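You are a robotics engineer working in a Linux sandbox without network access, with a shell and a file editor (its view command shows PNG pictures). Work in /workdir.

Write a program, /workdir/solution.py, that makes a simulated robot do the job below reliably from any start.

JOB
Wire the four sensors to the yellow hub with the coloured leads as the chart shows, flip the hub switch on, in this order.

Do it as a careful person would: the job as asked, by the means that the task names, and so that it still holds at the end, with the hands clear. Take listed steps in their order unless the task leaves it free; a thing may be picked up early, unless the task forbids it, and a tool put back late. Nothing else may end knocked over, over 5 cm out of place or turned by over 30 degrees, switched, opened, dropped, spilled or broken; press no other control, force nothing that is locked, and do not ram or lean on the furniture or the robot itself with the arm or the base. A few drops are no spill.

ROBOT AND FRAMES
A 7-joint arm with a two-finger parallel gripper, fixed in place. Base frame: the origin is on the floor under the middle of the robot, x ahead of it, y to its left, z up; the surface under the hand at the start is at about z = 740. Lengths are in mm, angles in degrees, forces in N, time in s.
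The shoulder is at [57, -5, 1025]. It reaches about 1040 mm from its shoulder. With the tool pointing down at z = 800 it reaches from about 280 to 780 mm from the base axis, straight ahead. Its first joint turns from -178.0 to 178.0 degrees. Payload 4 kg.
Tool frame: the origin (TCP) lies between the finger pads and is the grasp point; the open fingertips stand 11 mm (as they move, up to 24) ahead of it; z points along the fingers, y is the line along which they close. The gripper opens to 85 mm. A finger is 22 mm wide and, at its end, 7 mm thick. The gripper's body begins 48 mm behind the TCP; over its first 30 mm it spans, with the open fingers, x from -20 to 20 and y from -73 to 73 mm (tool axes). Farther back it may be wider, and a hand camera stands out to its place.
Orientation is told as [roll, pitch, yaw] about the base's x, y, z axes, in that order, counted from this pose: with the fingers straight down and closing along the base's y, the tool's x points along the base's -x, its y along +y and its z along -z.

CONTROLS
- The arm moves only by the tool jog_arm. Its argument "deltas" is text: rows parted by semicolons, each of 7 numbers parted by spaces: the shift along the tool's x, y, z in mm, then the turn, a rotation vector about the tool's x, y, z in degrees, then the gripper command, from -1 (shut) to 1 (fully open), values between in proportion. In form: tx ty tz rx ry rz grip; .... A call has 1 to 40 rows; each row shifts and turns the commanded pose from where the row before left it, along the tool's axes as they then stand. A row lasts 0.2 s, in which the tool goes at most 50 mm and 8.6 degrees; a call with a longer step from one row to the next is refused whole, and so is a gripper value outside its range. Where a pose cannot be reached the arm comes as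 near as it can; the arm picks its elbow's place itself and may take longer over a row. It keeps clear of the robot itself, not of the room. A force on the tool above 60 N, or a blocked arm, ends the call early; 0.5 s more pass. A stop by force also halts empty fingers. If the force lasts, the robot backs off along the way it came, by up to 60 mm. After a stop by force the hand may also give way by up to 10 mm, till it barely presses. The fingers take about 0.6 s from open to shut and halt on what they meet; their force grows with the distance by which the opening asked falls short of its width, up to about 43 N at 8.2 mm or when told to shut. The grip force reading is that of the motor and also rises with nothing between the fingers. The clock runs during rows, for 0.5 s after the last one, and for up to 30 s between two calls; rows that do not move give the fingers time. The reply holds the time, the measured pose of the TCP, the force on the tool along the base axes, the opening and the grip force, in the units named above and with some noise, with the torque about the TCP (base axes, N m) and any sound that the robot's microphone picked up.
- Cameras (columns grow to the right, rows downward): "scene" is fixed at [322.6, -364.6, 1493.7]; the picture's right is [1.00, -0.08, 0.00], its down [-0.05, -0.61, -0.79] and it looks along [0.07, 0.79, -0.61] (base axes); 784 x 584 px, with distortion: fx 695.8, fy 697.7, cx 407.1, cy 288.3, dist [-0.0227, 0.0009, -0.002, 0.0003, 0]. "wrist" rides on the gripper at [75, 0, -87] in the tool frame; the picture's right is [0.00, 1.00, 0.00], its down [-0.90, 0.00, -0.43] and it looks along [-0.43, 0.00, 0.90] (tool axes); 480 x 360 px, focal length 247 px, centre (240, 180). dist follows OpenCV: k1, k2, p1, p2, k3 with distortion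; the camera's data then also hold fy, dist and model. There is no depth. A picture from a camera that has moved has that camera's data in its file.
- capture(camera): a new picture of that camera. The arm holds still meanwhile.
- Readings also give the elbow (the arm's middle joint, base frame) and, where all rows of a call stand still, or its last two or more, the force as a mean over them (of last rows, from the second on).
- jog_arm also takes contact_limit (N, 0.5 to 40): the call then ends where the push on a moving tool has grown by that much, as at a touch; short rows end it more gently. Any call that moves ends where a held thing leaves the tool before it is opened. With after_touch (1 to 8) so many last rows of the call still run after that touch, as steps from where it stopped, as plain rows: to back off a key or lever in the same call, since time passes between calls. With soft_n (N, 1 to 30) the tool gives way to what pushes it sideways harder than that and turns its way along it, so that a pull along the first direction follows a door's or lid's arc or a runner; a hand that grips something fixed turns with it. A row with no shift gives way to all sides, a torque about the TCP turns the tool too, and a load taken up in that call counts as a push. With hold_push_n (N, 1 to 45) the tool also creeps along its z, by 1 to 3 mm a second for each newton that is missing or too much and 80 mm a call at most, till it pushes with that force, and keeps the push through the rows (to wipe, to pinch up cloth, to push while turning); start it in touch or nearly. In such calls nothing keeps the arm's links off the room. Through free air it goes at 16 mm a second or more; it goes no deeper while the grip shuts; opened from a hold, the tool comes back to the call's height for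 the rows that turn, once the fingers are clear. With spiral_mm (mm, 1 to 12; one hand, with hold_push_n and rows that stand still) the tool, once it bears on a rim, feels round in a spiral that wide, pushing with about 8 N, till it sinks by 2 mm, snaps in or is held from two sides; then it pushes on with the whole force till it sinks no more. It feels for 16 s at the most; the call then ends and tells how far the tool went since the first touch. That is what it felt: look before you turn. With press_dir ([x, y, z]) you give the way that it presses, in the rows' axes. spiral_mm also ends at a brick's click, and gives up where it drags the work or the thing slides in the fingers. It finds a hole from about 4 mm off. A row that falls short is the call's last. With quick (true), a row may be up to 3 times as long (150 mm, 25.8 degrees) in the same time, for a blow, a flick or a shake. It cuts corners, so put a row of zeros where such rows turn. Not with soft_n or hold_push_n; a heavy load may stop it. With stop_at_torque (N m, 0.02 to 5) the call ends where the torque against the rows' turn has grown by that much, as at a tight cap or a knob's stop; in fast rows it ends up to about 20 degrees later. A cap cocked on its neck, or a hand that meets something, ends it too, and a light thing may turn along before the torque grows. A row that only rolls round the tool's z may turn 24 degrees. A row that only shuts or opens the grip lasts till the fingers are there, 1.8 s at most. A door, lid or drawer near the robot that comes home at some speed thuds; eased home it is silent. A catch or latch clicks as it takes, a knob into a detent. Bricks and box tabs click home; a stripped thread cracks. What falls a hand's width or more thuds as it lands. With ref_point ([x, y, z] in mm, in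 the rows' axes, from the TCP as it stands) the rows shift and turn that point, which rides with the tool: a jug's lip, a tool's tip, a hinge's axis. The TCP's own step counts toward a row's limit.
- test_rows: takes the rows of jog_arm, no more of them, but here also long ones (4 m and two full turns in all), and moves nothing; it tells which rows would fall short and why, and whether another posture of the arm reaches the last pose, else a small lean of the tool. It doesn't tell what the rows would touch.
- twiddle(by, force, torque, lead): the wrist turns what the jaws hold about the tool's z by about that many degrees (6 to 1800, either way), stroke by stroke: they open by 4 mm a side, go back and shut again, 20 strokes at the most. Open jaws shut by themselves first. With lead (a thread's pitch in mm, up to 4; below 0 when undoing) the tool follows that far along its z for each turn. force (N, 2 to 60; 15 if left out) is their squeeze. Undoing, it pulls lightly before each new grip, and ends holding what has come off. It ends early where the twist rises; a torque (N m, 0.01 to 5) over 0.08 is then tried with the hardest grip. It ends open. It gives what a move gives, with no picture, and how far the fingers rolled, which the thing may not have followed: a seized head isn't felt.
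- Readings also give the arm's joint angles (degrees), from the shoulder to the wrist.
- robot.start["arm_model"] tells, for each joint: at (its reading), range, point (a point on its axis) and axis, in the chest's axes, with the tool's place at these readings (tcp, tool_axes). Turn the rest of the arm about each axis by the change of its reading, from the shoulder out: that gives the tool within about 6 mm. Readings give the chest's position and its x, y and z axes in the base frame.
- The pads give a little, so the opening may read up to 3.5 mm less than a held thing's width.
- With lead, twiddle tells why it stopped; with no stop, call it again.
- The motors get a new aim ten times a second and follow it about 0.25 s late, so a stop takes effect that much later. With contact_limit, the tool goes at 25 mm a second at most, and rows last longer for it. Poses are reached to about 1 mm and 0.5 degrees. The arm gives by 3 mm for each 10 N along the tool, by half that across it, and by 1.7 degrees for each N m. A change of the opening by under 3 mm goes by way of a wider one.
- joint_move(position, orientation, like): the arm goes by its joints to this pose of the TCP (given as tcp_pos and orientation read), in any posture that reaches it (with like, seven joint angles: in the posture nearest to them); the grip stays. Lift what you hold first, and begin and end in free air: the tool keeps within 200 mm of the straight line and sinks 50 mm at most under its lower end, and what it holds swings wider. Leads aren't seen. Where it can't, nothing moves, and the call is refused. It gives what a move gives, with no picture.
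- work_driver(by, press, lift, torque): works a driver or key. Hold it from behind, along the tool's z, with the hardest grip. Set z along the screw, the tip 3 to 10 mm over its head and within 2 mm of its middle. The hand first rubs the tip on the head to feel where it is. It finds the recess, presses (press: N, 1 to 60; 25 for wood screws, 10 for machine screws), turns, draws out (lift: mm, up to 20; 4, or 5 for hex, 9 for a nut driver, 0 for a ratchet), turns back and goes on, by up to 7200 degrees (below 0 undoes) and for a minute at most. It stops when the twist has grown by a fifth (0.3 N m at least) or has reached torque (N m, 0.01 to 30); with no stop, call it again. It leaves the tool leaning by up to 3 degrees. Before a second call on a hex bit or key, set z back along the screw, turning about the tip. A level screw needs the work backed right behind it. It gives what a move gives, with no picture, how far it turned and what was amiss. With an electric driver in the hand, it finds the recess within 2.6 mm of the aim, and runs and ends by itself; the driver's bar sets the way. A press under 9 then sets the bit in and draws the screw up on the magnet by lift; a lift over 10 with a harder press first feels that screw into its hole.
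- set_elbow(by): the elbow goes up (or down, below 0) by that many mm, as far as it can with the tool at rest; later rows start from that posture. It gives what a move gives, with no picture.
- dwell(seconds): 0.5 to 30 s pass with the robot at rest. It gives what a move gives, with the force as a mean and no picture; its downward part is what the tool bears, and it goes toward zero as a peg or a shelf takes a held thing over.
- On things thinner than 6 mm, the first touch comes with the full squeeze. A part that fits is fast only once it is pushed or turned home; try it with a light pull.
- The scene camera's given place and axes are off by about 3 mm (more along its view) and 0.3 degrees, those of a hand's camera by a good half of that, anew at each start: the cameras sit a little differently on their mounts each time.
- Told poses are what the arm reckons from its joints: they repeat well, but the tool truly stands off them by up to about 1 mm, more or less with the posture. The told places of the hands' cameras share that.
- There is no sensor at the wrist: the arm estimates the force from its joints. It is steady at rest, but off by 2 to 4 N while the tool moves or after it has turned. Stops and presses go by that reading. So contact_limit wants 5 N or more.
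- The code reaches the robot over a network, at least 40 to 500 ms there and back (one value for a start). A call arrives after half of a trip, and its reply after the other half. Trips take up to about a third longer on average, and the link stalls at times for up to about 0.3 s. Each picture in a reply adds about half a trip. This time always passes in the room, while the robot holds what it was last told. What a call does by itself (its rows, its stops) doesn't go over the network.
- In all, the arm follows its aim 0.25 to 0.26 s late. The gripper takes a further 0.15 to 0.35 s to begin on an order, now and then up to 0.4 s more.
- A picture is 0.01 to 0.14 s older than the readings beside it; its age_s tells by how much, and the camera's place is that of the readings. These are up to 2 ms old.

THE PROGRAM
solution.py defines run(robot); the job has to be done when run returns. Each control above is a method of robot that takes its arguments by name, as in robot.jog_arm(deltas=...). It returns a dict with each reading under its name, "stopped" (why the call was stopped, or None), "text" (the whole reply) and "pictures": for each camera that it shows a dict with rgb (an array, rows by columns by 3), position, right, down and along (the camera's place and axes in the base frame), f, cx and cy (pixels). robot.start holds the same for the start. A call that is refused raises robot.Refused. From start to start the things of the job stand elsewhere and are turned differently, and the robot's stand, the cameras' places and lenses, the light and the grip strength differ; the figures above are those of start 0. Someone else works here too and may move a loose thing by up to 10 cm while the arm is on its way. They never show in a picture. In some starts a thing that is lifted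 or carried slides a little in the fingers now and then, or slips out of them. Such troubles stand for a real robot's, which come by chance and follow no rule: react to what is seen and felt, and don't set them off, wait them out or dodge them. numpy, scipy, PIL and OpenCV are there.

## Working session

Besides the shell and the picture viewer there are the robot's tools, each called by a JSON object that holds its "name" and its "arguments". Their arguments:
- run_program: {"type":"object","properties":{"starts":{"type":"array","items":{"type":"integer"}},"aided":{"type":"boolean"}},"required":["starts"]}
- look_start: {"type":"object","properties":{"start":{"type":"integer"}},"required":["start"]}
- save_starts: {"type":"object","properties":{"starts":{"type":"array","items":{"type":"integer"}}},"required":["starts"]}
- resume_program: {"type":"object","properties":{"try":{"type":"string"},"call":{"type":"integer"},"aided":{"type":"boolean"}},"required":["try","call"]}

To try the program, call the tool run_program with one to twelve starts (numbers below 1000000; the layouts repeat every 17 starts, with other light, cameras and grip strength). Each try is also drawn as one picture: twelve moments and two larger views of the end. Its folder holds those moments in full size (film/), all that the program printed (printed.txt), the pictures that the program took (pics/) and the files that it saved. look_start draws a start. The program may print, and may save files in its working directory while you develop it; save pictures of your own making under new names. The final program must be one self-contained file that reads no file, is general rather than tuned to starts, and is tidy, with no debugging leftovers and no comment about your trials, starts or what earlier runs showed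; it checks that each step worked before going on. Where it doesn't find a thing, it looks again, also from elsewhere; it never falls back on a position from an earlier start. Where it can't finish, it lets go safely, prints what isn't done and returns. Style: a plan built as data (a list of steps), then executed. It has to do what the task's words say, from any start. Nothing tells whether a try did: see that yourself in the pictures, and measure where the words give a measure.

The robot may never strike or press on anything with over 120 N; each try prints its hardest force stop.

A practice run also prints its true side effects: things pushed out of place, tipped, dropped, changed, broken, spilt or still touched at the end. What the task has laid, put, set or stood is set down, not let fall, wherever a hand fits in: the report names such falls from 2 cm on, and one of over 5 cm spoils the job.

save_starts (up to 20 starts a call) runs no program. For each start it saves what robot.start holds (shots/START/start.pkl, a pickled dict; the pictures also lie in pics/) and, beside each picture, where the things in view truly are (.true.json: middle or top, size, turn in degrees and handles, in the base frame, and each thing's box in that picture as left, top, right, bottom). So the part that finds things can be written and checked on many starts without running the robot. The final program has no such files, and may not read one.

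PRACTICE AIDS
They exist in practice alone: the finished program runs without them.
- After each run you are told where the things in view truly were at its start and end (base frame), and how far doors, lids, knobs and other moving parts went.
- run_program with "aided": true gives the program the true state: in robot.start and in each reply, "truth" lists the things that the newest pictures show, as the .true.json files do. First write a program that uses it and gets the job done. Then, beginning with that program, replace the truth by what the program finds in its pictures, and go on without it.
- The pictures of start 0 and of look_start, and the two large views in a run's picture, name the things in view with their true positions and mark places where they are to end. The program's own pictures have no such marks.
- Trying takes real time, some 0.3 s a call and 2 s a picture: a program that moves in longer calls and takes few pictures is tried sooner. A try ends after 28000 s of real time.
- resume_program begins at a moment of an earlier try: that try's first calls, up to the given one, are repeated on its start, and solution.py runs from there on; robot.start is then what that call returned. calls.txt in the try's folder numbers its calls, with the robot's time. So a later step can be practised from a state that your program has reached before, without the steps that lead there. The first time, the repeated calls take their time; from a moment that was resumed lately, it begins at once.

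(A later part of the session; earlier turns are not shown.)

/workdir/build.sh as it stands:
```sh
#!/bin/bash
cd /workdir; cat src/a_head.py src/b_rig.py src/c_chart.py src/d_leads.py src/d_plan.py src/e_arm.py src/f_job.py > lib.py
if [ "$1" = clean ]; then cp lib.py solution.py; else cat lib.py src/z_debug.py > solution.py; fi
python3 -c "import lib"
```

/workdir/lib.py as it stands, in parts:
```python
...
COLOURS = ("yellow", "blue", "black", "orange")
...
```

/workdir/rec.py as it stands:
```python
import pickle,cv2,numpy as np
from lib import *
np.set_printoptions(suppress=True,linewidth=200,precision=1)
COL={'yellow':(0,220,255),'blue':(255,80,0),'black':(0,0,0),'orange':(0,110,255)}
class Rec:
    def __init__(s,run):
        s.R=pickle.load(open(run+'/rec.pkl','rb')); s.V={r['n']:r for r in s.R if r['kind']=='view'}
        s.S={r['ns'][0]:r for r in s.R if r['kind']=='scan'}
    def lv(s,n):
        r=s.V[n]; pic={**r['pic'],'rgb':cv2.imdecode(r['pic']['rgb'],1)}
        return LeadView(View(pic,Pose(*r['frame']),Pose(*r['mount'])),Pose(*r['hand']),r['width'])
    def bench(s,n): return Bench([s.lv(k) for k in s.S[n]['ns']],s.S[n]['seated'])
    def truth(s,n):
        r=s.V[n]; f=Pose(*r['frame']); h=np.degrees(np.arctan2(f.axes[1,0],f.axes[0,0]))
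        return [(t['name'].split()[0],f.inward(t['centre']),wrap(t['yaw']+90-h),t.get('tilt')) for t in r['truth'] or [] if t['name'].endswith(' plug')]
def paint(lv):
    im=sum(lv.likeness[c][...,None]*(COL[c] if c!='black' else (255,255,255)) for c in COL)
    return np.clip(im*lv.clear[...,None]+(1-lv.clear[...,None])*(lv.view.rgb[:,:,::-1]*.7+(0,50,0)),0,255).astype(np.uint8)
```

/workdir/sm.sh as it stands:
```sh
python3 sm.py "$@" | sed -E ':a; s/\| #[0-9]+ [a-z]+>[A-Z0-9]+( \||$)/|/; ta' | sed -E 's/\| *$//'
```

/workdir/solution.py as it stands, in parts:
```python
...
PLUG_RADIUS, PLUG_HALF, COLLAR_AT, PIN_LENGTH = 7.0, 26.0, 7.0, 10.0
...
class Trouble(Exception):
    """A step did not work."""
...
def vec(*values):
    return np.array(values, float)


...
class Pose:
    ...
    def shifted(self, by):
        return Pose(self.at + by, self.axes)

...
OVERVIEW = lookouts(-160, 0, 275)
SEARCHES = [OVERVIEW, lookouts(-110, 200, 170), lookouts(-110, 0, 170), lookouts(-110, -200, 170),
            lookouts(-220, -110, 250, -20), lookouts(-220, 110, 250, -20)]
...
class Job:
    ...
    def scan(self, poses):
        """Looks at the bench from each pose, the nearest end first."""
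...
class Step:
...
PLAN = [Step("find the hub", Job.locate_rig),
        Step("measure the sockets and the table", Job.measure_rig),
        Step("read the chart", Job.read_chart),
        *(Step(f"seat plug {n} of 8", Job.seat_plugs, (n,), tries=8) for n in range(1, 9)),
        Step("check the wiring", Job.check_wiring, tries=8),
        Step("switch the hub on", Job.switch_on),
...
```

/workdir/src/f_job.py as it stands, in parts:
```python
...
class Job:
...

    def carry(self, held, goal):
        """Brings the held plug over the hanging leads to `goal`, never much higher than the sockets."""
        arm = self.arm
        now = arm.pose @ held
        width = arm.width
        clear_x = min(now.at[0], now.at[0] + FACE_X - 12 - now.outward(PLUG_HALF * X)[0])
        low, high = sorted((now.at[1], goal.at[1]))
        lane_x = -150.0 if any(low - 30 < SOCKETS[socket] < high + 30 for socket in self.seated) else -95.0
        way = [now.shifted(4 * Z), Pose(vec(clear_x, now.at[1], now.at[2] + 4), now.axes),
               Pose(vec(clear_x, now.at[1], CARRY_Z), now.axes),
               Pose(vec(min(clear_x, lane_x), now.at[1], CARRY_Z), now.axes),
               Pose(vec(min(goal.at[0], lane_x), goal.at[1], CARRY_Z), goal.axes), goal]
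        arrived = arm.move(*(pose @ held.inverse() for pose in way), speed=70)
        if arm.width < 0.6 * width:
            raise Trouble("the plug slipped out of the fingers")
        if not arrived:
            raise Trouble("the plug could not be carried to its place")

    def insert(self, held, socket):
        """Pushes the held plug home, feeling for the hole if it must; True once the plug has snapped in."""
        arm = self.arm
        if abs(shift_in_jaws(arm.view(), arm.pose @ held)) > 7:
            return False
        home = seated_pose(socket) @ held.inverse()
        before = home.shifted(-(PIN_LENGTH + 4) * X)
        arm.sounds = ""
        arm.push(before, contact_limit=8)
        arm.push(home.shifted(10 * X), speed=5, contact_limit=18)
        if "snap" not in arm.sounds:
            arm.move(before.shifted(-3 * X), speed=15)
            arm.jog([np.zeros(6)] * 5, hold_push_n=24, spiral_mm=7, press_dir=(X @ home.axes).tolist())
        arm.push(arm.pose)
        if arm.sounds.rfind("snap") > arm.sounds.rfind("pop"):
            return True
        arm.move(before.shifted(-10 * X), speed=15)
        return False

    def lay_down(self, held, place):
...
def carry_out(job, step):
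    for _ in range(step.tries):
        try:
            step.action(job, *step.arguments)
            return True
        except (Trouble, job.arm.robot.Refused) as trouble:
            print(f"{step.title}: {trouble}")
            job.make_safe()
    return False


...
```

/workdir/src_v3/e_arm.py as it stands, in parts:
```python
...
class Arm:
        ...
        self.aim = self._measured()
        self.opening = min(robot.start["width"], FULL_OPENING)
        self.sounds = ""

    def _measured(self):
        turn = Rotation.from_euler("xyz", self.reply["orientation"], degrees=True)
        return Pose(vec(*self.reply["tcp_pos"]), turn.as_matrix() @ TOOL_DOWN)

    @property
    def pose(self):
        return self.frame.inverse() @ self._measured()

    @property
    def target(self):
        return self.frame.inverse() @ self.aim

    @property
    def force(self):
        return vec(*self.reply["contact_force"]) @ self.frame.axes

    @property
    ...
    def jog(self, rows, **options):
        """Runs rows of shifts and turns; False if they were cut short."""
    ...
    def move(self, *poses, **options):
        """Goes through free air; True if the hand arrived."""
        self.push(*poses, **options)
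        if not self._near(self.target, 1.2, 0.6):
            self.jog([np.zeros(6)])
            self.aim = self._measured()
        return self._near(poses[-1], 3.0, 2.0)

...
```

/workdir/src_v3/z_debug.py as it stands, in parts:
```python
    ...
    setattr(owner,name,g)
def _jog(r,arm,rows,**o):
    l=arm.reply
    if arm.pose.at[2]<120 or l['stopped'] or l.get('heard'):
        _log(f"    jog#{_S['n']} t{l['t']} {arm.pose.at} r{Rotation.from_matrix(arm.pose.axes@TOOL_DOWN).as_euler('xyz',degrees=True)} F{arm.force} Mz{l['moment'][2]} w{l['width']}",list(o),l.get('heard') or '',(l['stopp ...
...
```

{"name": "run_program", "arguments": {"starts": [30,32,33,34,35,39], "aided": true}}

```text
start 30: the program ran to its end; ended at 509 s after 344 calls; force stops 0; side effects: none; picture: runs/015_start30/film.png
truly, at the start (base frame, mm): yellow lead middle [209.0, 326.0, 743.0]; yellow plug middle [239.0, 454.0, 747.0], turned -25.0 degrees; yellow plug middle [288.0, 431.0, 747.0], turned -25.0 degrees; black lead middle [415.0, 126.0, 744.0]; black plug middle [422.0, 257.0, 747.0], turned -15.0 degrees; black plug middle [474.0, 243.0, 747.0], turned -15.0 degrees; orange lead middle [516.0, 25.0, 743.0]; orange plug middle [551.0, 151.0, 747.0], turned -27.0 degrees; orange plug middle [599.0, 127.0, 747.0], turned -27.0 degrees; blue lead middle [386.0, 218.0, 743.0]; blue plug middle [419.0, 345.0, 747.0], turned -26.0 degrees; blue plug middle [467.0, 321.0, 747.0], turned -26.0 degrees; hub switch middle [525.0, 383.0, 831.0], turned to 0.0 degrees (shut 0.0, open 90.0)
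truly, at the end (base frame, mm): yellow lead middle [319.0, 360.0, 763.0]; yellow plug middle [328.0, 519.0, 785.0], turned -45.0 degrees; yellow plug middle [480.0, 367.0, 785.0], turned -45.0 degrees; black lead middle [454.0, 229.0, 764.0]; black plug middle [452.0, 395.0, 786.0], turned -44.0 degrees; black plug middle [621.0, 225.0, 785.0], turned -45.0 degrees; orange lead middle [526.0, 145.0, 761.0]; orange plug middle [565.0, 282.0, 785.0], turned -45.0 degrees; orange plug middle [660.0, 187.0, 785.0], turned -45.0 degrees; blue lead middle [372.0, 311.0, 760.0]; blue plug middle [367.0, 479.0, 785.0], turned -43.0 degrees; blue plug middle [536.0, 310.0, 785.0], turned -46.0 degrees; hub switch middle [525.0, 383.0, 831.0], turned to 90.0 degrees (shut 0.0, open 90.0); wiring chart middle [706.0, 491.0, 873.0], turned -47.0 degrees
truly, parts that move: hub switch turns from 0 (shut) to 90 (open) degrees: 0 at the start, 0 to 90 on the way, 90 at the end
The chart shows yellow: LOW to 3, blue: MID to 5, black: HIGH to 2, orange: TOP to 6
seat plug 3 of 8: the plug slipped out of the fingers
seat plug 5 of 8: the plug slipped out of the fingers
The yellow plug did not snap into 3; it is laid down for a new grip.
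Done: the sensors are wired as the chart shows and the hub is switched on.

start 32: the program ran to its end; ended at 460 s after 306 calls; force stops 0; side effects: none; picture: runs/015_start32/film.png
truly, at the start (base frame, mm): yellow lead middle [215.0, 366.0, 744.0]; yellow plug middle [304.0, 464.0, 747.0], turned -54.0 degrees; yellow plug middle [331.0, 422.0, 747.0], turned -49.0 degrees; black lead middle [381.0, 247.0, 743.0]; black plug middle [490.0, 318.0, 747.0], turned -69.0 degrees; black plug middle [510.0, 267.0, 747.0], turned -69.0 degrees; orange lead middle [549.0, 162.0, 743.0]; orange plug middle [649.0, 247.0, 747.0], turned -62.0 degrees; orange plug middle [674.0, 199.0, 747.0], turned -62.0 degrees; blue lead middle [274.0, 410.0, 743.0]; blue plug middle [397.0, 452.0, 747.0], turned -82.0 degrees; blue plug middle [405.0, 398.0, 747.0], turned -82.0 degrees; hub switch middle [560.0, 419.0, 831.0], turned to 0.0 degrees (shut 0.0, open 90.0)
truly, at the end (base frame, mm): yellow lead middle [354.0, 396.0, 762.0]; yellow plug middle [363.0, 554.0, 784.0], turned -45.0 degrees; yellow plug middle [515.0, 402.0, 786.0], turned -45.0 degrees; black lead middle [490.0, 264.0, 763.0]; black plug middle [487.0, 430.0, 785.0], turned -45.0 degrees; black plug middle [657.0, 261.0, 785.0], turned -45.0 degrees; orange lead middle [554.0, 188.0, 761.0]; orange plug middle [600.0, 317.0, 785.0], turned -45.0 degrees; orange plug middle [696.0, 222.0, 785.0], turned -45.0 degrees; blue lead middle [406.0, 348.0, 762.0]; blue plug middle [402.0, 515.0, 785.0], turned -45.0 degrees; blue plug middle [572.0, 346.0, 785.0], turned -45.0 degrees; hub switch middle [560.0, 419.0, 831.0], turned to 89.9 degrees (shut 0.0, open 90.0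); wiring chart middle [744.0, 528.0, 873.0], turned -50.0 degrees
truly, parts that move: hub switch turns from 0 (shut) to 90 (open) degrees: 0 at the start, 0 to 90 on the way, 89.9 at the end
The chart shows yellow: LOW to 3, blue: MID to 5, black: HIGH to 2, orange: TOP to 6
The blue plug did not snap into MID; it is laid down for a new grip.
Done: the sensors are wired as the chart shows and the hub is switched on.

start 33: the program ran to its end; ended at 595 s after 388 calls; force stops 0; side effects: none; picture: runs/015_start33/film.png
truly, at the start (base frame, mm): yellow lead middle [196.0, 366.0, 744.0]; yellow plug middle [227.0, 493.0, 747.0], turned -25.0 degrees; yellow plug middle [276.0, 470.0, 747.0], turned -26.0 degrees; black lead middle [356.0, 322.0, 743.0]; black plug middle [469.0, 387.0, 747.0], turned -72.0 degrees; black plug middle [486.0, 336.0, 747.0], turned -72.0 degrees; orange lead middle [504.0, 180.0, 743.0]; orange plug middle [565.0, 296.0, 747.0], turned -40.0 degrees; orange plug middle [607.0, 261.0, 747.0], turned -40.0 degrees; blue lead middle [251.0, 391.0, 743.0]; blue plug middle [351.0, 476.0, 747.0], turned -62.0 degrees; blue plug middle [376.0, 428.0, 747.0], turned -62.0 degrees; hub switch middle [489.0, 489.0, 831.0], turned to 0.0 degrees (shut 0.0, open 90.0)
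truly, at the end (base frame, mm): yellow lead middle [282.0, 467.0, 761.0]; yellow plug middle [293.0, 625.0, 785.0], turned -45.0 degrees; yellow plug middle [445.0, 473.0, 785.0], turned -45.0 degrees; black lead middle [424.0, 332.0, 759.0]; black plug middle [416.0, 501.0, 785.0], turned -45.0 degrees; black plug middle [586.0, 331.0, 784.0], turned -45.0 degrees; orange lead middle [482.0, 261.0, 760.0]; orange plug middle [529.0, 388.0, 785.0], turned -47.0 degrees; orange plug middle [625.0, 292.0, 785.0], turned -45.0 degrees; blue lead middle [340.0, 416.0, 760.0]; blue plug middle [331.0, 586.0, 785.0], turned -45.0 degrees; blue plug middle [501.0, 416.0, 785.0], turned -45.0 degrees; hub switch middle [489.0, 489.0, 831.0], turned to 90.0 degrees (shut 0.0, open 90.0); wiring chart middle [659.0, 617.0, 873.0], turned -47.0 degrees
truly, parts that move: hub switch turns from 0 (shut) to 90 (open) degrees: 0 at the start, 0 to 90 on the way, 90 at the end
The chart shows yellow: LOW to 3, blue: MID to 5, black: HIGH to 2, orange: TOP to 6
seat plug 1 of 8: the plug slipped out of the fingers
seat plug 1 of 8: the plug slipped out of the fingers
seat plug 2 of 8: the plug slipped out of the fingers
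seat plug 6 of 8: the plug slipped out of the fingers
Done: the sensors are wired as the chart shows and the hub is switched on.

start 34: the program ran to its end; ended at 557 s after 388 calls; force stops 0; side effects: none; picture: runs/015_start34/film.png
truly, at the start (base frame, mm): yellow lead middle [115.0, 454.0, 743.0]; yellow plug middle [204.0, 549.0, 747.0], turned -55.0 degrees; yellow plug middle [236.0, 505.0, 747.0], turned -55.0 degrees; black lead middle [332.0, 182.0, 743.0]; black plug middle [364.0, 308.0, 747.0], turned -25.0 degrees; black plug middle [413.0, 285.0, 747.0], turned -25.0 degrees; orange lead middle [436.0, 142.0, 743.0]; orange plug middle [494.0, 260.0, 747.0], turned -39.0 degrees; orange plug middle [536.0, 226.0, 747.0], turned -39.0 degrees; blue lead middle [287.0, 331.0, 743.0]; blue plug middle [344.0, 448.0, 747.0], turned -38.0 degrees; blue plug middle [386.0, 415.0, 747.0], turned -38.0 degrees; hub switch middle [454.0, 454.0, 831.0], turned to 0.0 degrees (shut 0.0, open 90.0)
truly, at the end (base frame, mm): yellow lead middle [245.0, 434.0, 761.0]; yellow plug middle [257.0, 589.0, 785.0], turned -45.0 degrees; yellow plug middle [409.0, 438.0, 785.0], turned -46.0 degrees; black lead middle [385.0, 298.0, 762.0]; black plug middle [381.0, 466.0, 785.0], turned -45.0 degrees; black plug middle [551.0, 296.0, 785.0], turned -45.0 degrees; orange lead middle [451.0, 219.0, 761.0]; orange plug middle [494.0, 353.0, 785.0], turned -45.0 degrees; orange plug middle [590.0, 257.0, 785.0], turned -45.0 degrees; blue lead middle [296.0, 390.0, 762.0]; blue plug middle [296.0, 551.0, 785.0], turned -46.0 degrees; blue plug middle [466.0, 381.0, 785.0], turned -45.0 degrees; hub switch middle [454.0, 454.0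, 831.0], turned to 89.9 degrees (shut 0.0, open 90.0); wiring chart middle [654.0, 542.0, 873.0], turned -47.0 degrees
truly, parts that move: hub switch turns from 0 (shut) to 90 (open) degrees: 0 at the start, 0 to 89.9 on the way, 89.9 at the end
The chart shows yellow: LOW to 3, blue: MID to 5, black: HIGH to 2, orange: TOP to 6
seat plug 1 of 8: the plug slipped out of the fingers
seat plug 6 of 8: the plug could not be carried to its place
seat plug 7 of 8: the plug slipped out of the fingers
seat plug 7 of 8: the plug slipped out of the fingers
Done: the sensors are wired as the chart shows and the hub is switched on.

start 35: the program ran to its end; ended at 694 s after 461 calls; force stops 0; side effects: none; picture: runs/015_start35/film.png
truly, at the start (base frame, mm): yellow lead middle [131.0, 556.0, 743.0]; yellow plug middle [238.0, 632.0, 747.0], turned -66.0 degrees; yellow plug middle [260.0, 582.0, 747.0], turned -66.0 degrees; black lead middle [302.0, 220.0, 743.0]; black plug middle [353.0, 324.0, 747.0], turned -45.0 degrees; black plug middle [424.0, 302.0, 747.0], turned -50.0 degrees; orange lead middle [493.0, 93.0, 743.0]; orange plug middle [510.0, 222.0, 747.0], turned -19.0 degrees; orange plug middle [561.0, 205.0, 747.0], turned -19.0 degrees; blue lead middle [266.0, 351.0, 743.0]; blue plug middle [328.0, 460.0, 747.0], turned -38.0 degrees; blue plug middle [372.0, 434.0, 747.0], turned -44.0 degrees; hub switch middle [454.0, 454.0, 831.0], turned to 0.0 degrees (shut 0.0, open 90.0)
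truly, at the end (base frame, mm): yellow lead middle [250.0, 429.0, 762.0]; yellow plug middle [257.0, 589.0, 785.0], turned -45.0 degrees; yellow plug middle [409.0, 437.0, 785.0], turned -45.0 degrees; black lead middle [389.0, 295.0, 760.0]; black plug middle [381.0, 465.0, 785.0], turned -44.0 degrees; black plug middle [551.0, 296.0, 785.0], turned -45.0 degrees; orange lead middle [451.0, 219.0, 761.0]; orange plug middle [494.0, 353.0, 785.0], turned -45.0 degrees; orange plug middle [590.0, 257.0, 785.0], turned -45.0 degrees; blue lead middle [300.0, 383.0, 761.0]; blue plug middle [296.0, 551.0, 785.0], turned -45.0 degrees; blue plug middle [466.0, 381.0, 785.0], turned -45.0 degrees; hub switch middle [454.0, 454.0, 831.0], turned to 90.0 degrees (shut 0.0, open 90.0); wiring chart middle [578.0, 622.0, 873.0], turned -48.0 degrees
truly, parts that move: hub switch turns from 0 (shut) to 90 (open) degrees: 0 at the start, 0 to 90 on the way, 90 at the end
The chart shows yellow: LOW to 3, blue: MID to 5, black: HIGH to 2, orange: TOP to 6
seat plug 3 of 8: the plug slipped out of the fingers
seat plug 3 of 8: the plug slipped out of the fingers
seat plug 3 of 8: the plug slipped out of the fingers
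The orange plug did not snap into TOP; it is laid down for a new grip.
seat plug 5 of 8: the plug slipped out of the fingers
seat plug 7 of 8: the plug slipped out of the fingers
seat plug 8 of 8: the plug slipped out of the fingers
seat plug 8 of 8: the plug slipped out of the fingers
Done: the sensors are wired as the chart shows and the hub is switched on.

start 39: the program ran to its end; ended at 417 s after 274 calls; force stops 0; side effects: none; picture: runs/015_start39/film.png
truly, at the start (base frame, mm): yellow lead middle [301.0, 48.0, 744.0]; yellow plug middle [400.0, 134.0, 747.0], turned -61.0 degrees; yellow plug middle [426.0, 86.0, 747.0], turned -62.0 degrees; black lead middle [342.0, -169.0, 743.0]; black plug middle [467.0, -132.0, 747.0], turned -86.0 degrees; black plug middle [471.0, -186.0, 747.0], turned -86.0 degrees; orange lead middle [415.0, -298.0, 743.0]; orange plug middle [541.0, -262.0, 747.0], turned -86.0 degrees; orange plug middle [545.0, -316.0, 747.0], turned -86.0 degrees; blue lead middle [391.0, 21.0, 743.0]; blue plug middle [519.0, 45.0, 747.0], turned -91.0 degrees; blue plug middle [518.0, -9.0, 747.0], turned -91.0 degrees; hub switch middle [592.0, -50.0, 831.0], turned to 0.0 degrees (shut 0.0, open 90.0)
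truly, at the end (base frame, mm): yellow lead middle [430.0, 80.0, 761.0]; yellow plug middle [549.0, 185.0, 785.0], turned -90.0 degrees; yellow plug middle [549.0, -30.0, 785.0], turned -90.0 degrees; black lead middle [434.0, -107.0, 763.0]; black plug middle [549.0, 10.0, 785.0], turned -90.0 degrees; black plug middle [549.0, -230.0, 785.0], turned -90.0 degrees; orange lead middle [424.0, -215.0, 762.0]; orange plug middle [549.0, -150.0, 785.0], turned -90.0 degrees; orange plug middle [549.0, -285.0, 786.0], turned -90.0 degrees; blue lead middle [434.0, 9.0, 762.0]; blue plug middle [549.0, 130.0, 785.0], turned -90.0 degrees; blue plug middle [549.0, -110.0, 785.0], turned -90.0 degrees; hub switch middle [592.0, -50.0, 831.0], turned to 90.0 degrees (shut 0.0, open 90.0); wiring chart middle [800.0, -108.0, 873.0], turned -93.0 degrees
truly, parts that move: hub switch turns from 0 (shut) to 90 (open) degrees: 0 at the start, 0 to 90 on the way, 90 at the end
The chart shows yellow: LOW to 3, blue: MID to 5, black: HIGH to 2, orange: TOP to 6
Done: the sensors are wired as the chart shows and the hub is switched on.
```

```bash
cd /workdir; ./sm.sh '015*'; grep -n -B12 -A8 "could not be carried" runs/015_start34/log.txt | cut -c1-220
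```

```text
015_start30 | #49 blu>MID SLIDE[ 0.4 -6.1]-0 shift 4.5 SPIRAL in[ 0.5 -0.6 -6. ] | #103 ora>TOP DROP[-114. -235.] !!the plug slipped out of the fingers | #178 bla>HIGH DROP[-154. -160.] !!the plug slipped out of the fingers | #226 blu>5 SLIDE[ 0.9 -4.6]-0 SPIRAL in[ 1.5 -0.6 -5.1] | #279 yel>3 SLIDE[-3.7 -5.9]-3 shift 8.5 NOT-IN park 
    slides #268[-0.7 -0.4  0.6]t87 #318[-0.  -0.7  0. ]t92
015_start32 | #99 bla>HIGH SLIDE[1.3 3.2]2 shift -4.5 SPIRAL in[3.6 0.  1.8] | #184 yel>LOW SLIDE[1.1 2.9]-1 shift -3.0 | #212 blu>MID SLIDE[2.2 4.6]-6 shift -9.5 NOT-IN park | #236 yel>3 SLIDE[ 1.7 -1.8]-0 in[ 2.1  0.3 -2.1] 
015_start33 | #49 bla>2 DROP[-90. -56.] !!the plug slipped out of the fingers | #74 bla>2 DROP[-100.  -56.] !!the plug slipped out of the fingers | #97 bla>2 SLIDE[ 0.4 -0.2]-3 | #124 blu>5 DROP[-150.   36.] !!the plug slipped out of the fingers | #202 bla>HIGH SLIDE[1.9 0.4]-4 shift -2.5 in[ 2.7  0.7 -1.4] | #253 yel>3 DROP[-152.   20.] !!the plug slipped out of the fingers | #325 blu>MID b-27,c3.9 park 
    slides #313[ 0.2 -0.6  0.2]t92
015_start34 | #48 blu>MID DROP[-70. 180.] !!the plug slipped out of the fingers | #203 ora>TOP DROP[-105. -219.] !!the plug could not be carried to its place | #255 blu>5 b-29,c3.3 park DROP[-101.   29.] !!the plug slipped out of the fingers | #278 blu>5 b-27,c3.8 park | #299 yel>3 DROP[-119.  190.] !!the plug slipped out of the fingers 
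015_start35 | #101 bla>HIGH DROP[-124.  -90.] !!the plug slipped out of the fingers | #125 bla>HIGH DROP[-100. -180.] !!the plug slipped out of the fingers | #148 ora>6 DROP[ -73. -100.] !!the plug slipped out of the fingers | #198 ora>TOP SLIDE[-1.  -6.9]-2 shift 8.0 NOT-IN park | #249 ora>TOP DROP[ -96. -235.] !!the plug slipped out of the fingers | #325 blu>MID b-17,c3.6 park DROP[-122.  108.] !!the plug slipped out of the fingers | #374 yel>LOW b-44,c4.4 park DROP[-140.  221.] !!the plug slipped out of the fingers | #396 yel>LOW DROP[-100.  238.] !!the plug slipped out of the fingers 
015_start39 | #104 yel>3 SLIDE[-1.2  1. ]1 
130-scan#206 blu[-73.5  19.4   7. ] y-22 p0 q0.64 | ora[-100.7 -219.8    7. ] y-5 p0 q0.93
131-  take ora[-100.7 -219.8    7. ] y-5 p0 q0.93 open 28 back -4 side 0 cost 0.3 [-104.6 -219.5   25.5] lean -0 T[-42.5 -98.7  45. ] y-0 t91 T[-100.5 -218.9    7. ] y-5 t90
132-    jog#211 t305.8 [-104.4 -220.6   80.5] r[ 0.  -0.1 -5.5] F[-0.9  1.1 -0.3] Mz0.14 w27.5 []  
133-    jog#212 t306.6 [-104.4 -220.5   80.5] r[ 0.  -0.1 -5.5] F[-0.2  1.1 -0.4] Mz0.12 w27.5 []  
134-    jog#214 t310.0 [-104.5 -219.2   25.7] r[ 0.   0.  -5.1] F[ 0.7 -1.7  0.8] Mz-0.01 w27.5 ['contact_limit']  
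135-    jog#215 t311.4 [-104.5 -219.2   25.6] r[ 0.  -0.1 -5.1] F[-0.  -0.7  0.1] Mz-0.04 w14.1 []  
136-  view#216 in hand T[-42.5 -98.7  45. ] y-0 t91 T[ -99.8 -219.6    7. ] y-5 t90
137-  shift 0.0
138-    jog#217 t313.0 [-105.  -219.2   30.1] r[ 0.  -0.1 -5.1] F[ 0.4 -0.6  0. ] Mz0.02 w14.1 []  
139-    jog#218 t314.4 [-105.  -219.2   30. ] r[ 0.  -0.1 -5.1] F[0.2 0.1 0.2] Mz0.05 w23.7 []  
140-    jog#219 t316.0 [-104.9 -219.2   30.2] r[ 0.  -0.1 -5.1] F[0.4 0.2 1.1] Mz0.03 w14.1 []  
141-NOTE DROP[-105. -219.]
142:!! TROUBLE in handle_plug the plug could not be carried to its place
143-    jog#220 t317.4 [-104.9 -219.2   30.2] r[ 0.  -0.1 -5.1] F[-0.3  0.1  0.1] Mz0.02 w24.8 []  
144-scan#223 yel[-115.8  188.8    7. ] y-5 p0 q0.49 | blu[-73.1  20.4   7. ] y-18 p0 q0.69 | ora[ -99.2 -220.5    7. ] y-7 p0 q0.72
145-HANDLE#227 ora[ -99.2 -220.5    7. ] y-7 p0 q0.72 -> TOP
146-scan#229 blu[-73.9  19.4   7. ] y-22 p0 q0.64 | ora[ -98.6 -220.7    7. ] y-7 p0 q0.93
147-  take ora[ -98.6 -220.7    7. ] y-7 p0 q0.93 open 28 back -4 side 0 cost 0.0 [-102.6 -220.2   25.5] lean -0 T[-42.5 -98.7  45. ] y-0 t91 T[ -98.4 -219.6    7. ] y-7 t90
148-    jog#234 t335.3 [-102.4 -219.9   79.9] r[ 0.1 -0.1 -7.2] F[1.1 1.8 0.2] Mz0.01 w27.5 []  
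149-    jog#236 t338.7 [-102.1 -219.7   24.5] r[ 0.2 -0.1 -7.2] F[-1.1 -0.8 -0.7] Mz0.05 w27.5 ['contact_limit']  
150-    jog#237 t339.5 [-102.1 -219.7   24.8] r[ 0.2 -0.1 -7.2] F[-0.7 -1.4  0.3] Mz-0.02 w27.5 []  
```

View /workdir/runs/015_start35/film.png

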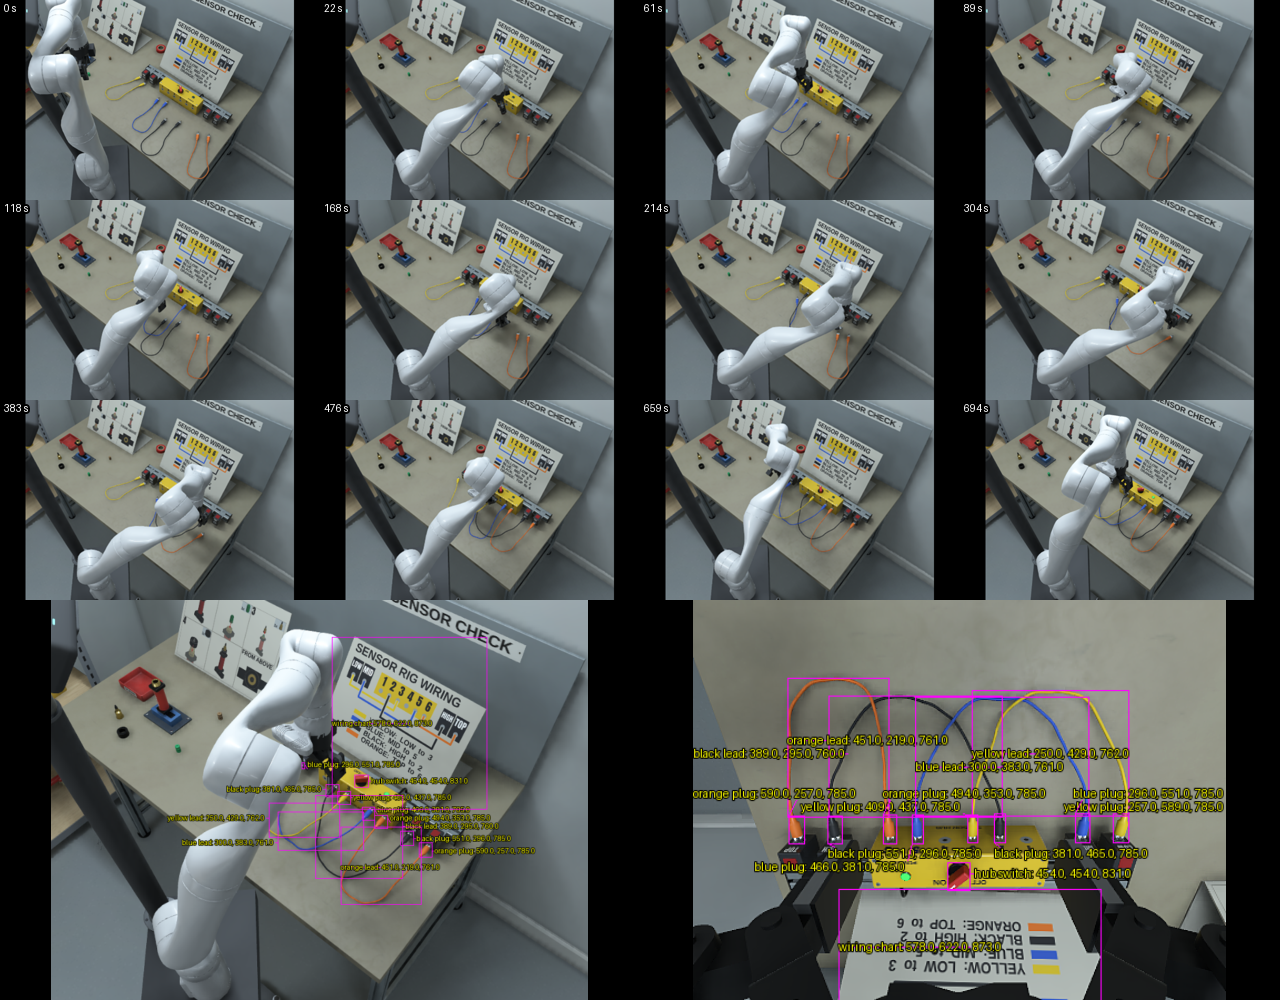

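```bash
cd /workdir && cat > t13.py <<'E'
import glob,sys
from rec import *
for run in sorted(sum((glob.glob(f'runs/{a}') for a in sys.argv[1:]),[])):
    try: r=Rec(run)
    except Exception as e: continue
    last=None;o=[]
    for n,v in r.V.items():
        if not v['truth']: continue
        T=r.truth(n)
        if last and v['width']>20 and last[2]>20:
            for c in COLOURS:
                a=[t[1] for t in last[1] if t[0]==c]; b=[t[1] for t in T if t[0]==c]
                if len(a)==2 and b:
                    d=max(min(np.linalg.norm(p-q) for q in a) for p in b)
                    if d>6: o.append(f'#{last[0]}-{n} {c} {d:.0f}')
                elif len(b)==2 and a:
                    d=max(min(np.linalg.norm(p-q) for q in b) for p in a)
                    if d>6: o.append(f'#{last[0]}-{n} {c} {d:.0f}')
        last=(n,T,v['width'])
    if o: print(run,o)
E
python3 t13.py '01[1345]*'; grep -il "slip\|slid\|left the tool\|leaves the tool" runs/01[134]*/calls.txt | head; head -c 1500 runs/014_start18/calls.txt
```

```text
runs/011_start11 ['#241-250 orange 70']
runs/011_start14 ['#85-93 black 73']
runs/011_start7 ['#57-66 blue 36', '#129-137 black 51']
runs/011_start8 ['#234-242 yellow 54']
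runs/013_start17 ['#220-229 blue 41']
runs/014_start18 ['#207-215 blue 33']
runs/014_start22 ['#243-252 orange 52']
runs/014_start24 ['#156-164 black 92']
runs/014_start27 ['#243-252 blue 34']
runs/015_start33 ['#334-342 blue 36']
runs/015_start34 ['#287-295 blue 39']
runs/015_start35 ['#333-343 blue 35', '#383-392 yellow 65']
1 0.1 s capture
2 11.2 s joint_move
3 12.2 s jog_arm
4 12.2 s capture
5 13.9 s jog_arm
6 14.7 s jog_arm
7 14.8 s capture
8 16.8 s jog_arm
9 16.8 s capture
10 18.5 s jog_arm
11 18.6 s capture
12 20.4 s jog_arm
13 20.5 s capture
14 22.4 s jog_arm
15 22.4 s capture
16 24.2 s jog_arm
17 24.3 s capture
18 26.3 s jog_arm
19 26.4 s capture
20 28.0 s jog_arm
21 28.1 s capture
22 30.9 s jog_arm
23 31.0 s capture
24 32.6 s jog_arm
25 32.7 s capture
26 34.4 s jog_arm
27 34.4 s capture
28 38.5 s jog_arm
29 40.0 s jog_arm
30 42.5 s jog_arm
31 43.9 s jog_arm
32 46.6 s jog_arm
33 48.1 s jog_arm
34 50.3 s jog_arm
35 51.7 s jog_arm
36 54.3 s jog_arm
37 56.0 s jog_arm
38 56.1 s capture
39 57.5 s jog_arm
40 57.6 s capture
41 59.7 s jog_arm
42 59.7 s capture
43 61.4 s jog_arm
44 61.5 s capture
45 63.1 s jog_arm
46 63.2 s capture
47 67.6 s jog_arm
48 67.7 s capture
49 68.9 s jog_arm
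50 69.0 s capture
51 70.2 s jog_arm
52 70.3 s capture
53 73.7 s jog_arm
54 73.8 s capture
55 77.2 s jog_arm
56 78.8 s jog_arm
57 78.9 s capture
58 83.1 s jog_arm
59 83.2 s capture
60 84.4 s jog_arm
61 89.8 s jog_arm
62 90.9 s jog_arm
63 92.3 s jog_arm
64 93.8 s jog_arm
65 94.6 s jog_arm
66 96.6 s jog_arm
67 96.7 s capture
68 98.3 s jog_arm
69 98.4 s capture
70 100.0 s jog_arm
71 100.1 s capture
72 104.6 s jog_arm
73 105.3 s jog_arm
74 105.4 s capture
75 106.7 s jog_arm
76 106.7 s capture
77 108.0 s jog_arm
78 108.0 s capture
79 113.4 s jog_arm
80 113.5 s capture
81 117.0 s jog_arm
82 118.5 s jog_arm
83 118.6 s capture
```

```bash
cd /workdir && ./build.sh && cat >> solution.py <<'E'

def _searches(job):
    for poses in SEARCHES+[OVERVIEW]:
        b=job.scan(poses)
        print([np.round(r['hand'][0]).tolist() for r in _REC[-4:-1]], len(b.plugs), np.round(job.arm.reply['joint angles'] if 'joint angles' in job.arm.reply else 0))
PLAN[3:]=[Step('s',_searches)]
E
python3 -c "import solution"; rm -f log.txt
```

```text
(no output)
```

{"name": "run_program", "arguments": {"starts": [5,11,0], "aided": true}}

```text
start 5: the program ran to its end; ended at 132 s after 88 calls; force stops 0; side effects: none; picture: runs/016_start5/film.png
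truly, at the start (base frame, mm): yellow lead middle [301.0, 48.0, 744.0]; yellow plug middle [400.0, 134.0, 747.0], turned -61.0 degrees; yellow plug middle [426.0, 86.0, 747.0], turned -62.0 degrees; black lead middle [342.0, -169.0, 743.0]; black plug middle [467.0, -132.0, 747.0], turned -86.0 degrees; black plug middle [471.0, -186.0, 747.0], turned -86.0 degrees; orange lead middle [415.0, -298.0, 743.0]; orange plug middle [541.0, -262.0, 747.0], turned -86.0 degrees; orange plug middle [545.0, -316.0, 747.0], turned -86.0 degrees; blue lead middle [391.0, 21.0, 743.0]; blue plug middle [519.0, 45.0, 747.0], turned -91.0 degrees; blue plug middle [518.0, -9.0, 747.0], turned -91.0 degrees; hub switch middle [592.0, -50.0, 831.0], turned to 0.0 degrees (shut 0.0, open 90.0)
truly, at the end (base frame, mm): yellow lead middle [301.0, 48.0, 744.0]; yellow plug middle [400.0, 134.0, 747.0], turned -61.0 degrees; yellow plug middle [426.0, 86.0, 747.0], turned -62.0 degrees; black lead middle [342.0, -169.0, 743.0]; black plug middle [467.0, -132.0, 747.0], turned -86.0 degrees; black plug middle [471.0, -186.0, 747.0], turned -86.0 degrees; orange lead middle [415.0, -298.0, 743.0]; orange plug middle [541.0, -262.0, 747.0], turned -86.0 degrees; orange plug middle [545.0, -316.0, 747.0], turned -86.0 degrees; blue lead middle [391.0, 21.0, 743.0]; blue plug middle [519.0, 45.0, 747.0], turned -91.0 degrees; blue plug middle [518.0, -9.0, 747.0], turned -91.0 degrees; hub switch middle [592.0, -50.0, 831.0], turned to 0.0 degrees (shut 0.0, open 90.0); wiring chart middle [800.0, -108.0, 873.0], turned -93.0 degrees
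truly, parts that move: hub switch turns from 0 (shut) to 90 (open) degrees: 0 at the start, 0 to 0 on the way, 0 at the end
The chart shows yellow: LOW to 3, blue: MID to 5, black: HIGH to 2, orange: TOP to 6
[[-199.0, -121.0, 276.0], [-121.0, 1.0, 275.0], [-199.0, 121.0, 276.0]] 8 [ -45.   19.  -73.  104. -161.  -71.  -34.]
[[-134.0, 125.0, 170.0], [-86.0, 200.0, 170.0], [-134.0, 274.0, 170.0]] 6 [  -4.   39.  -54.   95. -145.  -64.  -60.]
[[-134.0, 74.0, 171.0], [-86.0, -0.0, 170.0], [-134.0, -75.0, 170.0]] 8 [ -56.   37.  -60.  103. -144.  -62.  -17.]
[[-134.0, -125.0, 170.0], [-86.0, -199.0, 170.0], [-134.0, -275.0, 171.0]] 6 [ -70.   47.  -57.   83. -140.  -72.    8.]
[[-255.0, -219.0, 250.0], [-185.0, -109.0, 250.0], [-256.0, -0.0, 249.0]] 5 [ -52.   28.  -64.  103. -160.  -86.  -18.]
[[-256.0, -0.0, 249.0], [-187.0, 110.0, 250.0], [-256.0, 220.0, 250.0]] 7 [ -16.   32.  -62.   96. -166.  -83.  -48.]
[[-198.0, 121.0, 275.0], [-121.0, 1.0, 274.0], [-199.0, -121.0, 275.0]] 8 [ -75.   23.  -66.   99. -158.  -73.    4.]
Done: the sensors are wired as the chart shows and the hub is switched on.

start 11: the program ran to its end; ended at 129 s after 89 calls; force stops 0; side effects: none; picture: runs/016_start11/film.png
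truly, at the start (base frame, mm): yellow lead middle [243.0, 539.0, 743.0]; yellow plug middle [332.0, 636.0, 747.0], turned -54.0 degrees; yellow plug middle [363.0, 592.0, 747.0], turned -54.0 degrees; black lead middle [432.0, 269.0, 743.0]; black plug middle [491.0, 386.0, 747.0], turned -39.0 degrees; black plug middle [533.0, 352.0, 747.0], turned -39.0 degrees; orange lead middle [622.0, 207.0, 743.0]; orange plug middle [643.0, 336.0, 747.0], turned -21.0 degrees; orange plug middle [694.0, 317.0, 747.0], turned -21.0 degrees; blue lead middle [350.0, 374.0, 743.0]; blue plug middle [409.0, 491.0, 747.0], turned -39.0 degrees; blue plug middle [451.0, 457.0, 747.0], turned -39.0 degrees; hub switch middle [525.0, 525.0, 831.0], turned to 0.0 degrees (shut 0.0, open 90.0)
truly, at the end (base frame, mm): yellow lead middle [243.0, 539.0, 743.0]; yellow plug middle [332.0, 636.0, 747.0], turned -54.0 degrees; yellow plug middle [363.0, 592.0, 747.0], turned -54.0 degrees; black lead middle [432.0, 269.0, 743.0]; black plug middle [491.0, 386.0, 747.0], turned -39.0 degrees; black plug middle [533.0, 352.0, 747.0], turned -39.0 degrees; orange lead middle [622.0, 207.0, 743.0]; orange plug middle [643.0, 336.0, 747.0], turned -21.0 degrees; orange plug middle [694.0, 317.0, 747.0], turned -21.0 degrees; blue lead middle [350.0, 374.0, 743.0]; blue plug middle [409.0, 491.0, 747.0], turned -39.0 degrees; blue plug middle [451.0, 457.0, 747.0], turned -39.0 degrees; hub switch middle [525.0, 525.0, 831.0], turned to 0.0 degrees (shut 0.0, open 90.0); wiring chart middle [673.0, 656.0, 873.0], turned -45.0 degrees
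truly, parts that move: hub switch turns from 0 (shut) to 90 (open) degrees: 0 at the start, 0 to 0 on the way, 0 at the end
The chart shows yellow: LOW to 3, blue: MID to 5, black: HIGH to 2, orange: TOP to 6
[[-199.0, -122.0, 275.0], [-122.0, -0.0, 275.0], [-199.0, 120.0, 275.0]] 8 [  36.   41.  -56.   69. -147.  -86.  -42.]
[[-134.0, 125.0, 171.0], [-87.0, 200.0, 171.0], [-134.0, 275.0, 171.0]] 6 [  60.   60.  -49.   46. -139.  -86.  -47.]
[[-134.0, 74.0, 170.0], [-86.0, 0.0, 170.0], [-135.0, -75.0, 171.0]] 8 [  17.   52.  -54.   71. -139.  -76.  -24.]
[[-134.0, -125.0, 170.0], [-87.0, -199.0, 170.0], [-134.0, -275.0, 171.0]] 6 [   3.   57.  -53.   58. -137.  -82.   -1.]
[[-255.0, -219.0, 250.0], [-185.0, -110.0, 250.0], [-256.0, -0.0, 250.0]] 6 [  25.   46.  -54.   68. -153. -100.  -29.]
[[-256.0, -0.0, 250.0], [-186.0, 110.0, 250.0], [-255.0, 220.0, 250.0]] 8 [  52.   53.  -52.   51. -155. -103.  -47.]
[[-199.0, 121.0, 275.0], [-122.0, -1.0, 275.0], [-199.0, -120.0, 275.0]] 8 [   7.   39.  -57.   74. -148.  -84.  -16.]
Done: the sensors are wired as the chart shows and the hub is switched on.

start 0: the program ran to its end; ended at 123 s after 93 calls; force stops 0; side effects: none; picture: runs/016_start0/film.png
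truly, at the start (base frame, mm): yellow lead middle [115.0, 454.0, 743.0]; yellow plug middle [204.0, 549.0, 747.0], turned -55.0 degrees; yellow plug middle [236.0, 505.0, 747.0], turned -55.0 degrees; black lead middle [332.0, 182.0, 743.0]; black plug middle [364.0, 308.0, 747.0], turned -25.0 degrees; black plug middle [413.0, 285.0, 747.0], turned -25.0 degrees; orange lead middle [436.0, 142.0, 743.0]; orange plug middle [494.0, 260.0, 747.0], turned -39.0 degrees; orange plug middle [536.0, 226.0, 747.0], turned -39.0 degrees; blue lead middle [287.0, 331.0, 743.0]; blue plug middle [344.0, 448.0, 747.0], turned -38.0 degrees; blue plug middle [386.0, 415.0, 747.0], turned -38.0 degrees; hub switch middle [454.0, 454.0, 831.0], turned to 0.0 degrees (shut 0.0, open 90.0)
truly, at the end (base frame, mm): yellow lead middle [115.0, 454.0, 743.0]; yellow plug middle [204.0, 549.0, 747.0], turned -55.0 degrees; yellow plug middle [236.0, 505.0, 747.0], turned -55.0 degrees; black lead middle [332.0, 182.0, 743.0]; black plug middle [364.0, 308.0, 747.0], turned -25.0 degrees; black plug middle [413.0, 285.0, 747.0], turned -25.0 degrees; orange lead middle [436.0, 142.0, 743.0]; orange plug middle [494.0, 260.0, 747.0], turned -39.0 degrees; orange plug middle [536.0, 226.0, 747.0], turned -39.0 degrees; blue lead middle [287.0, 331.0, 743.0]; blue plug middle [344.0, 448.0, 747.0], turned -38.0 degrees; blue plug middle [386.0, 415.0, 747.0], turned -38.0 degrees; hub switch middle [454.0, 454.0, 831.0], turned to 0.0 degrees (shut 0.0, open 90.0); wiring chart middle [654.0, 542.0, 873.0], turned -47.0 degrees
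truly, parts that move: hub switch turns from 0 (shut) to 90 (open) degrees: 0 at the start, 0 to 0 on the way, 0 at the end
The chart shows yellow: LOW to 3, blue: MID to 5, black: HIGH to 2, orange: TOP to 6
[[-198.0, -121.0, 276.0], [-122.0, 1.0, 274.0], [-198.0, 121.0, 275.0]] 8 [  28.   32.  -64.   88. -151.  -78.  -49.]
[[-133.0, 125.0, 169.0], [-86.0, 200.0, 170.0], [-133.0, 274.0, 170.0]] 6 [  55.   51.  -51.   71. -141.  -76.  -60.]
[[-135.0, 75.0, 170.0], [-86.0, -1.0, 170.0], [-134.0, -75.0, 170.0]] 8 [   7.   42.  -58.   94. -141.  -67.  -30.]
[[-134.0, -125.0, 171.0], [-86.0, -200.0, 170.0], [-133.0, -275.0, 171.0]] 6 [ -12.   48.  -59.   82. -138.  -73.   -6.]
[[-255.0, -219.0, 251.0], [-185.0, -109.0, 250.0], [-255.0, 0.0, 250.0]] 6 [  14.   36.  -61.   90. -158.  -90.  -33.]
[[-255.0, -0.0, 250.0], [-185.0, 110.0, 249.0], [-255.0, 220.0, 249.0]] 8 [  47.   43.  -56.   76. -161.  -91.  -56.]
[[-199.0, 121.0, 276.0], [-121.0, 1.0, 274.0], [-199.0, -121.0, 275.0]] 8 [  -9.   28.  -66.   93. -154.  -76.  -15.]
Done: the sensors are wired as the chart shows and the hub is switched on.
```

```bash
cd /workdir && python3 - <<'E'
def sub(path,old,new):
    s=open(path).read(); assert s.count(old)==1,(path,old); open(path,'w').write(s.replace(old,new))
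sub('src/e_arm.py','''    @property
    def force(self):
        return vec(*self.reply["contact_force"]) @ self.frame.axes

''','')
sub('src/z_debug.py',"def _jog(r,","Arm.force=property(lambda s:vec(*s.reply['contact_force'])@s.frame.axes)\ndef _jog(r,")
sub('src/f_job.py','''            arm.move(before.shifted(-3 * X), speed=15)
            arm.jog(''','''            arm.move(before.shifted(-3 * X), speed=15)
            self.check_hold(2 * PLUG_RADIUS)
            arm.jog(''')
sub('src/f_job.py','''        if arm.width < 0.6 * width:
            raise Trouble("the plug slipped out of the fingers")
''','''        self.check_hold(width)
''')
sub('src/f_job.py','''    def carry(self, held, goal):''','''    def check_hold(self, width):
        if self.arm.width < 0.6 * width:
            raise Trouble("the plug slipped out of the fingers")

    def carry(self, held, goal):''')
sub('src/f_job.py','''        arm.move(before.shifted(-10 * X), speed=15)
        return False''','''        arm.move(before.shifted(-10 * X), speed=15)
        self.check_hold(2 * PLUG_RADIUS)
        return False''')
sub('src/f_job.py',"except (Trouble, job.arm.robot.Refused) as trouble:","except (Trouble, job.arm.robot.Refused, ValueError, cv2.error) as trouble:")
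E
./build.sh clean; awk 'length>120{print FILENAME": "FNR": "length}' src/[a-f]_*.py; python3 -m pyflakes solution.py; python3 - <<'E'
import ast,re,collections
s=open('/workdir/solution.py').read(); t=ast.parse(s)
names=set()
for n in ast.walk(t):
    if isinstance(n,(ast.FunctionDef,ast.ClassDef)): names.add(n.name)
    if isinstance(n,ast.Name) and isinstance(n.ctx,ast.Store): names.add(n.id)
    if isinstance(n,ast.alias): names.add(n.asname or n.name)
    if isinstance(n,ast.Attribute) and isinstance(n.ctx,ast.Store): names.add(n.attr)
c=collections.Counter(re.findall(r'\w+',s))
print([n for n in names if c[n]<2])
for f in ast.walk(t):
    if isinstance(f,ast.FunctionDef):
        st={n.id for n in ast.walk(f) if isinstance(n,ast.Name) and isinstance(n.ctx,ast.Store)}|{a.arg for a in f.args.args}
        ld={n.id for n in ast.walk(f) if isinstance(n,ast.Name) and isinstance(n.ctx,ast.Load)}
        if st-ld-{'_','self'}: print(f.name,st-ld-{'_','self'})
E
```

```text
src/d_leads.py: 58: 124
src/d_leads.py: 158: 130
src/d_plan.py: 33: 121
src/d_plan.py: 106: 123
src/d_plan.py: 153: 122
['__matmul__', 'run']
python3.13: No module named pyflakes
```

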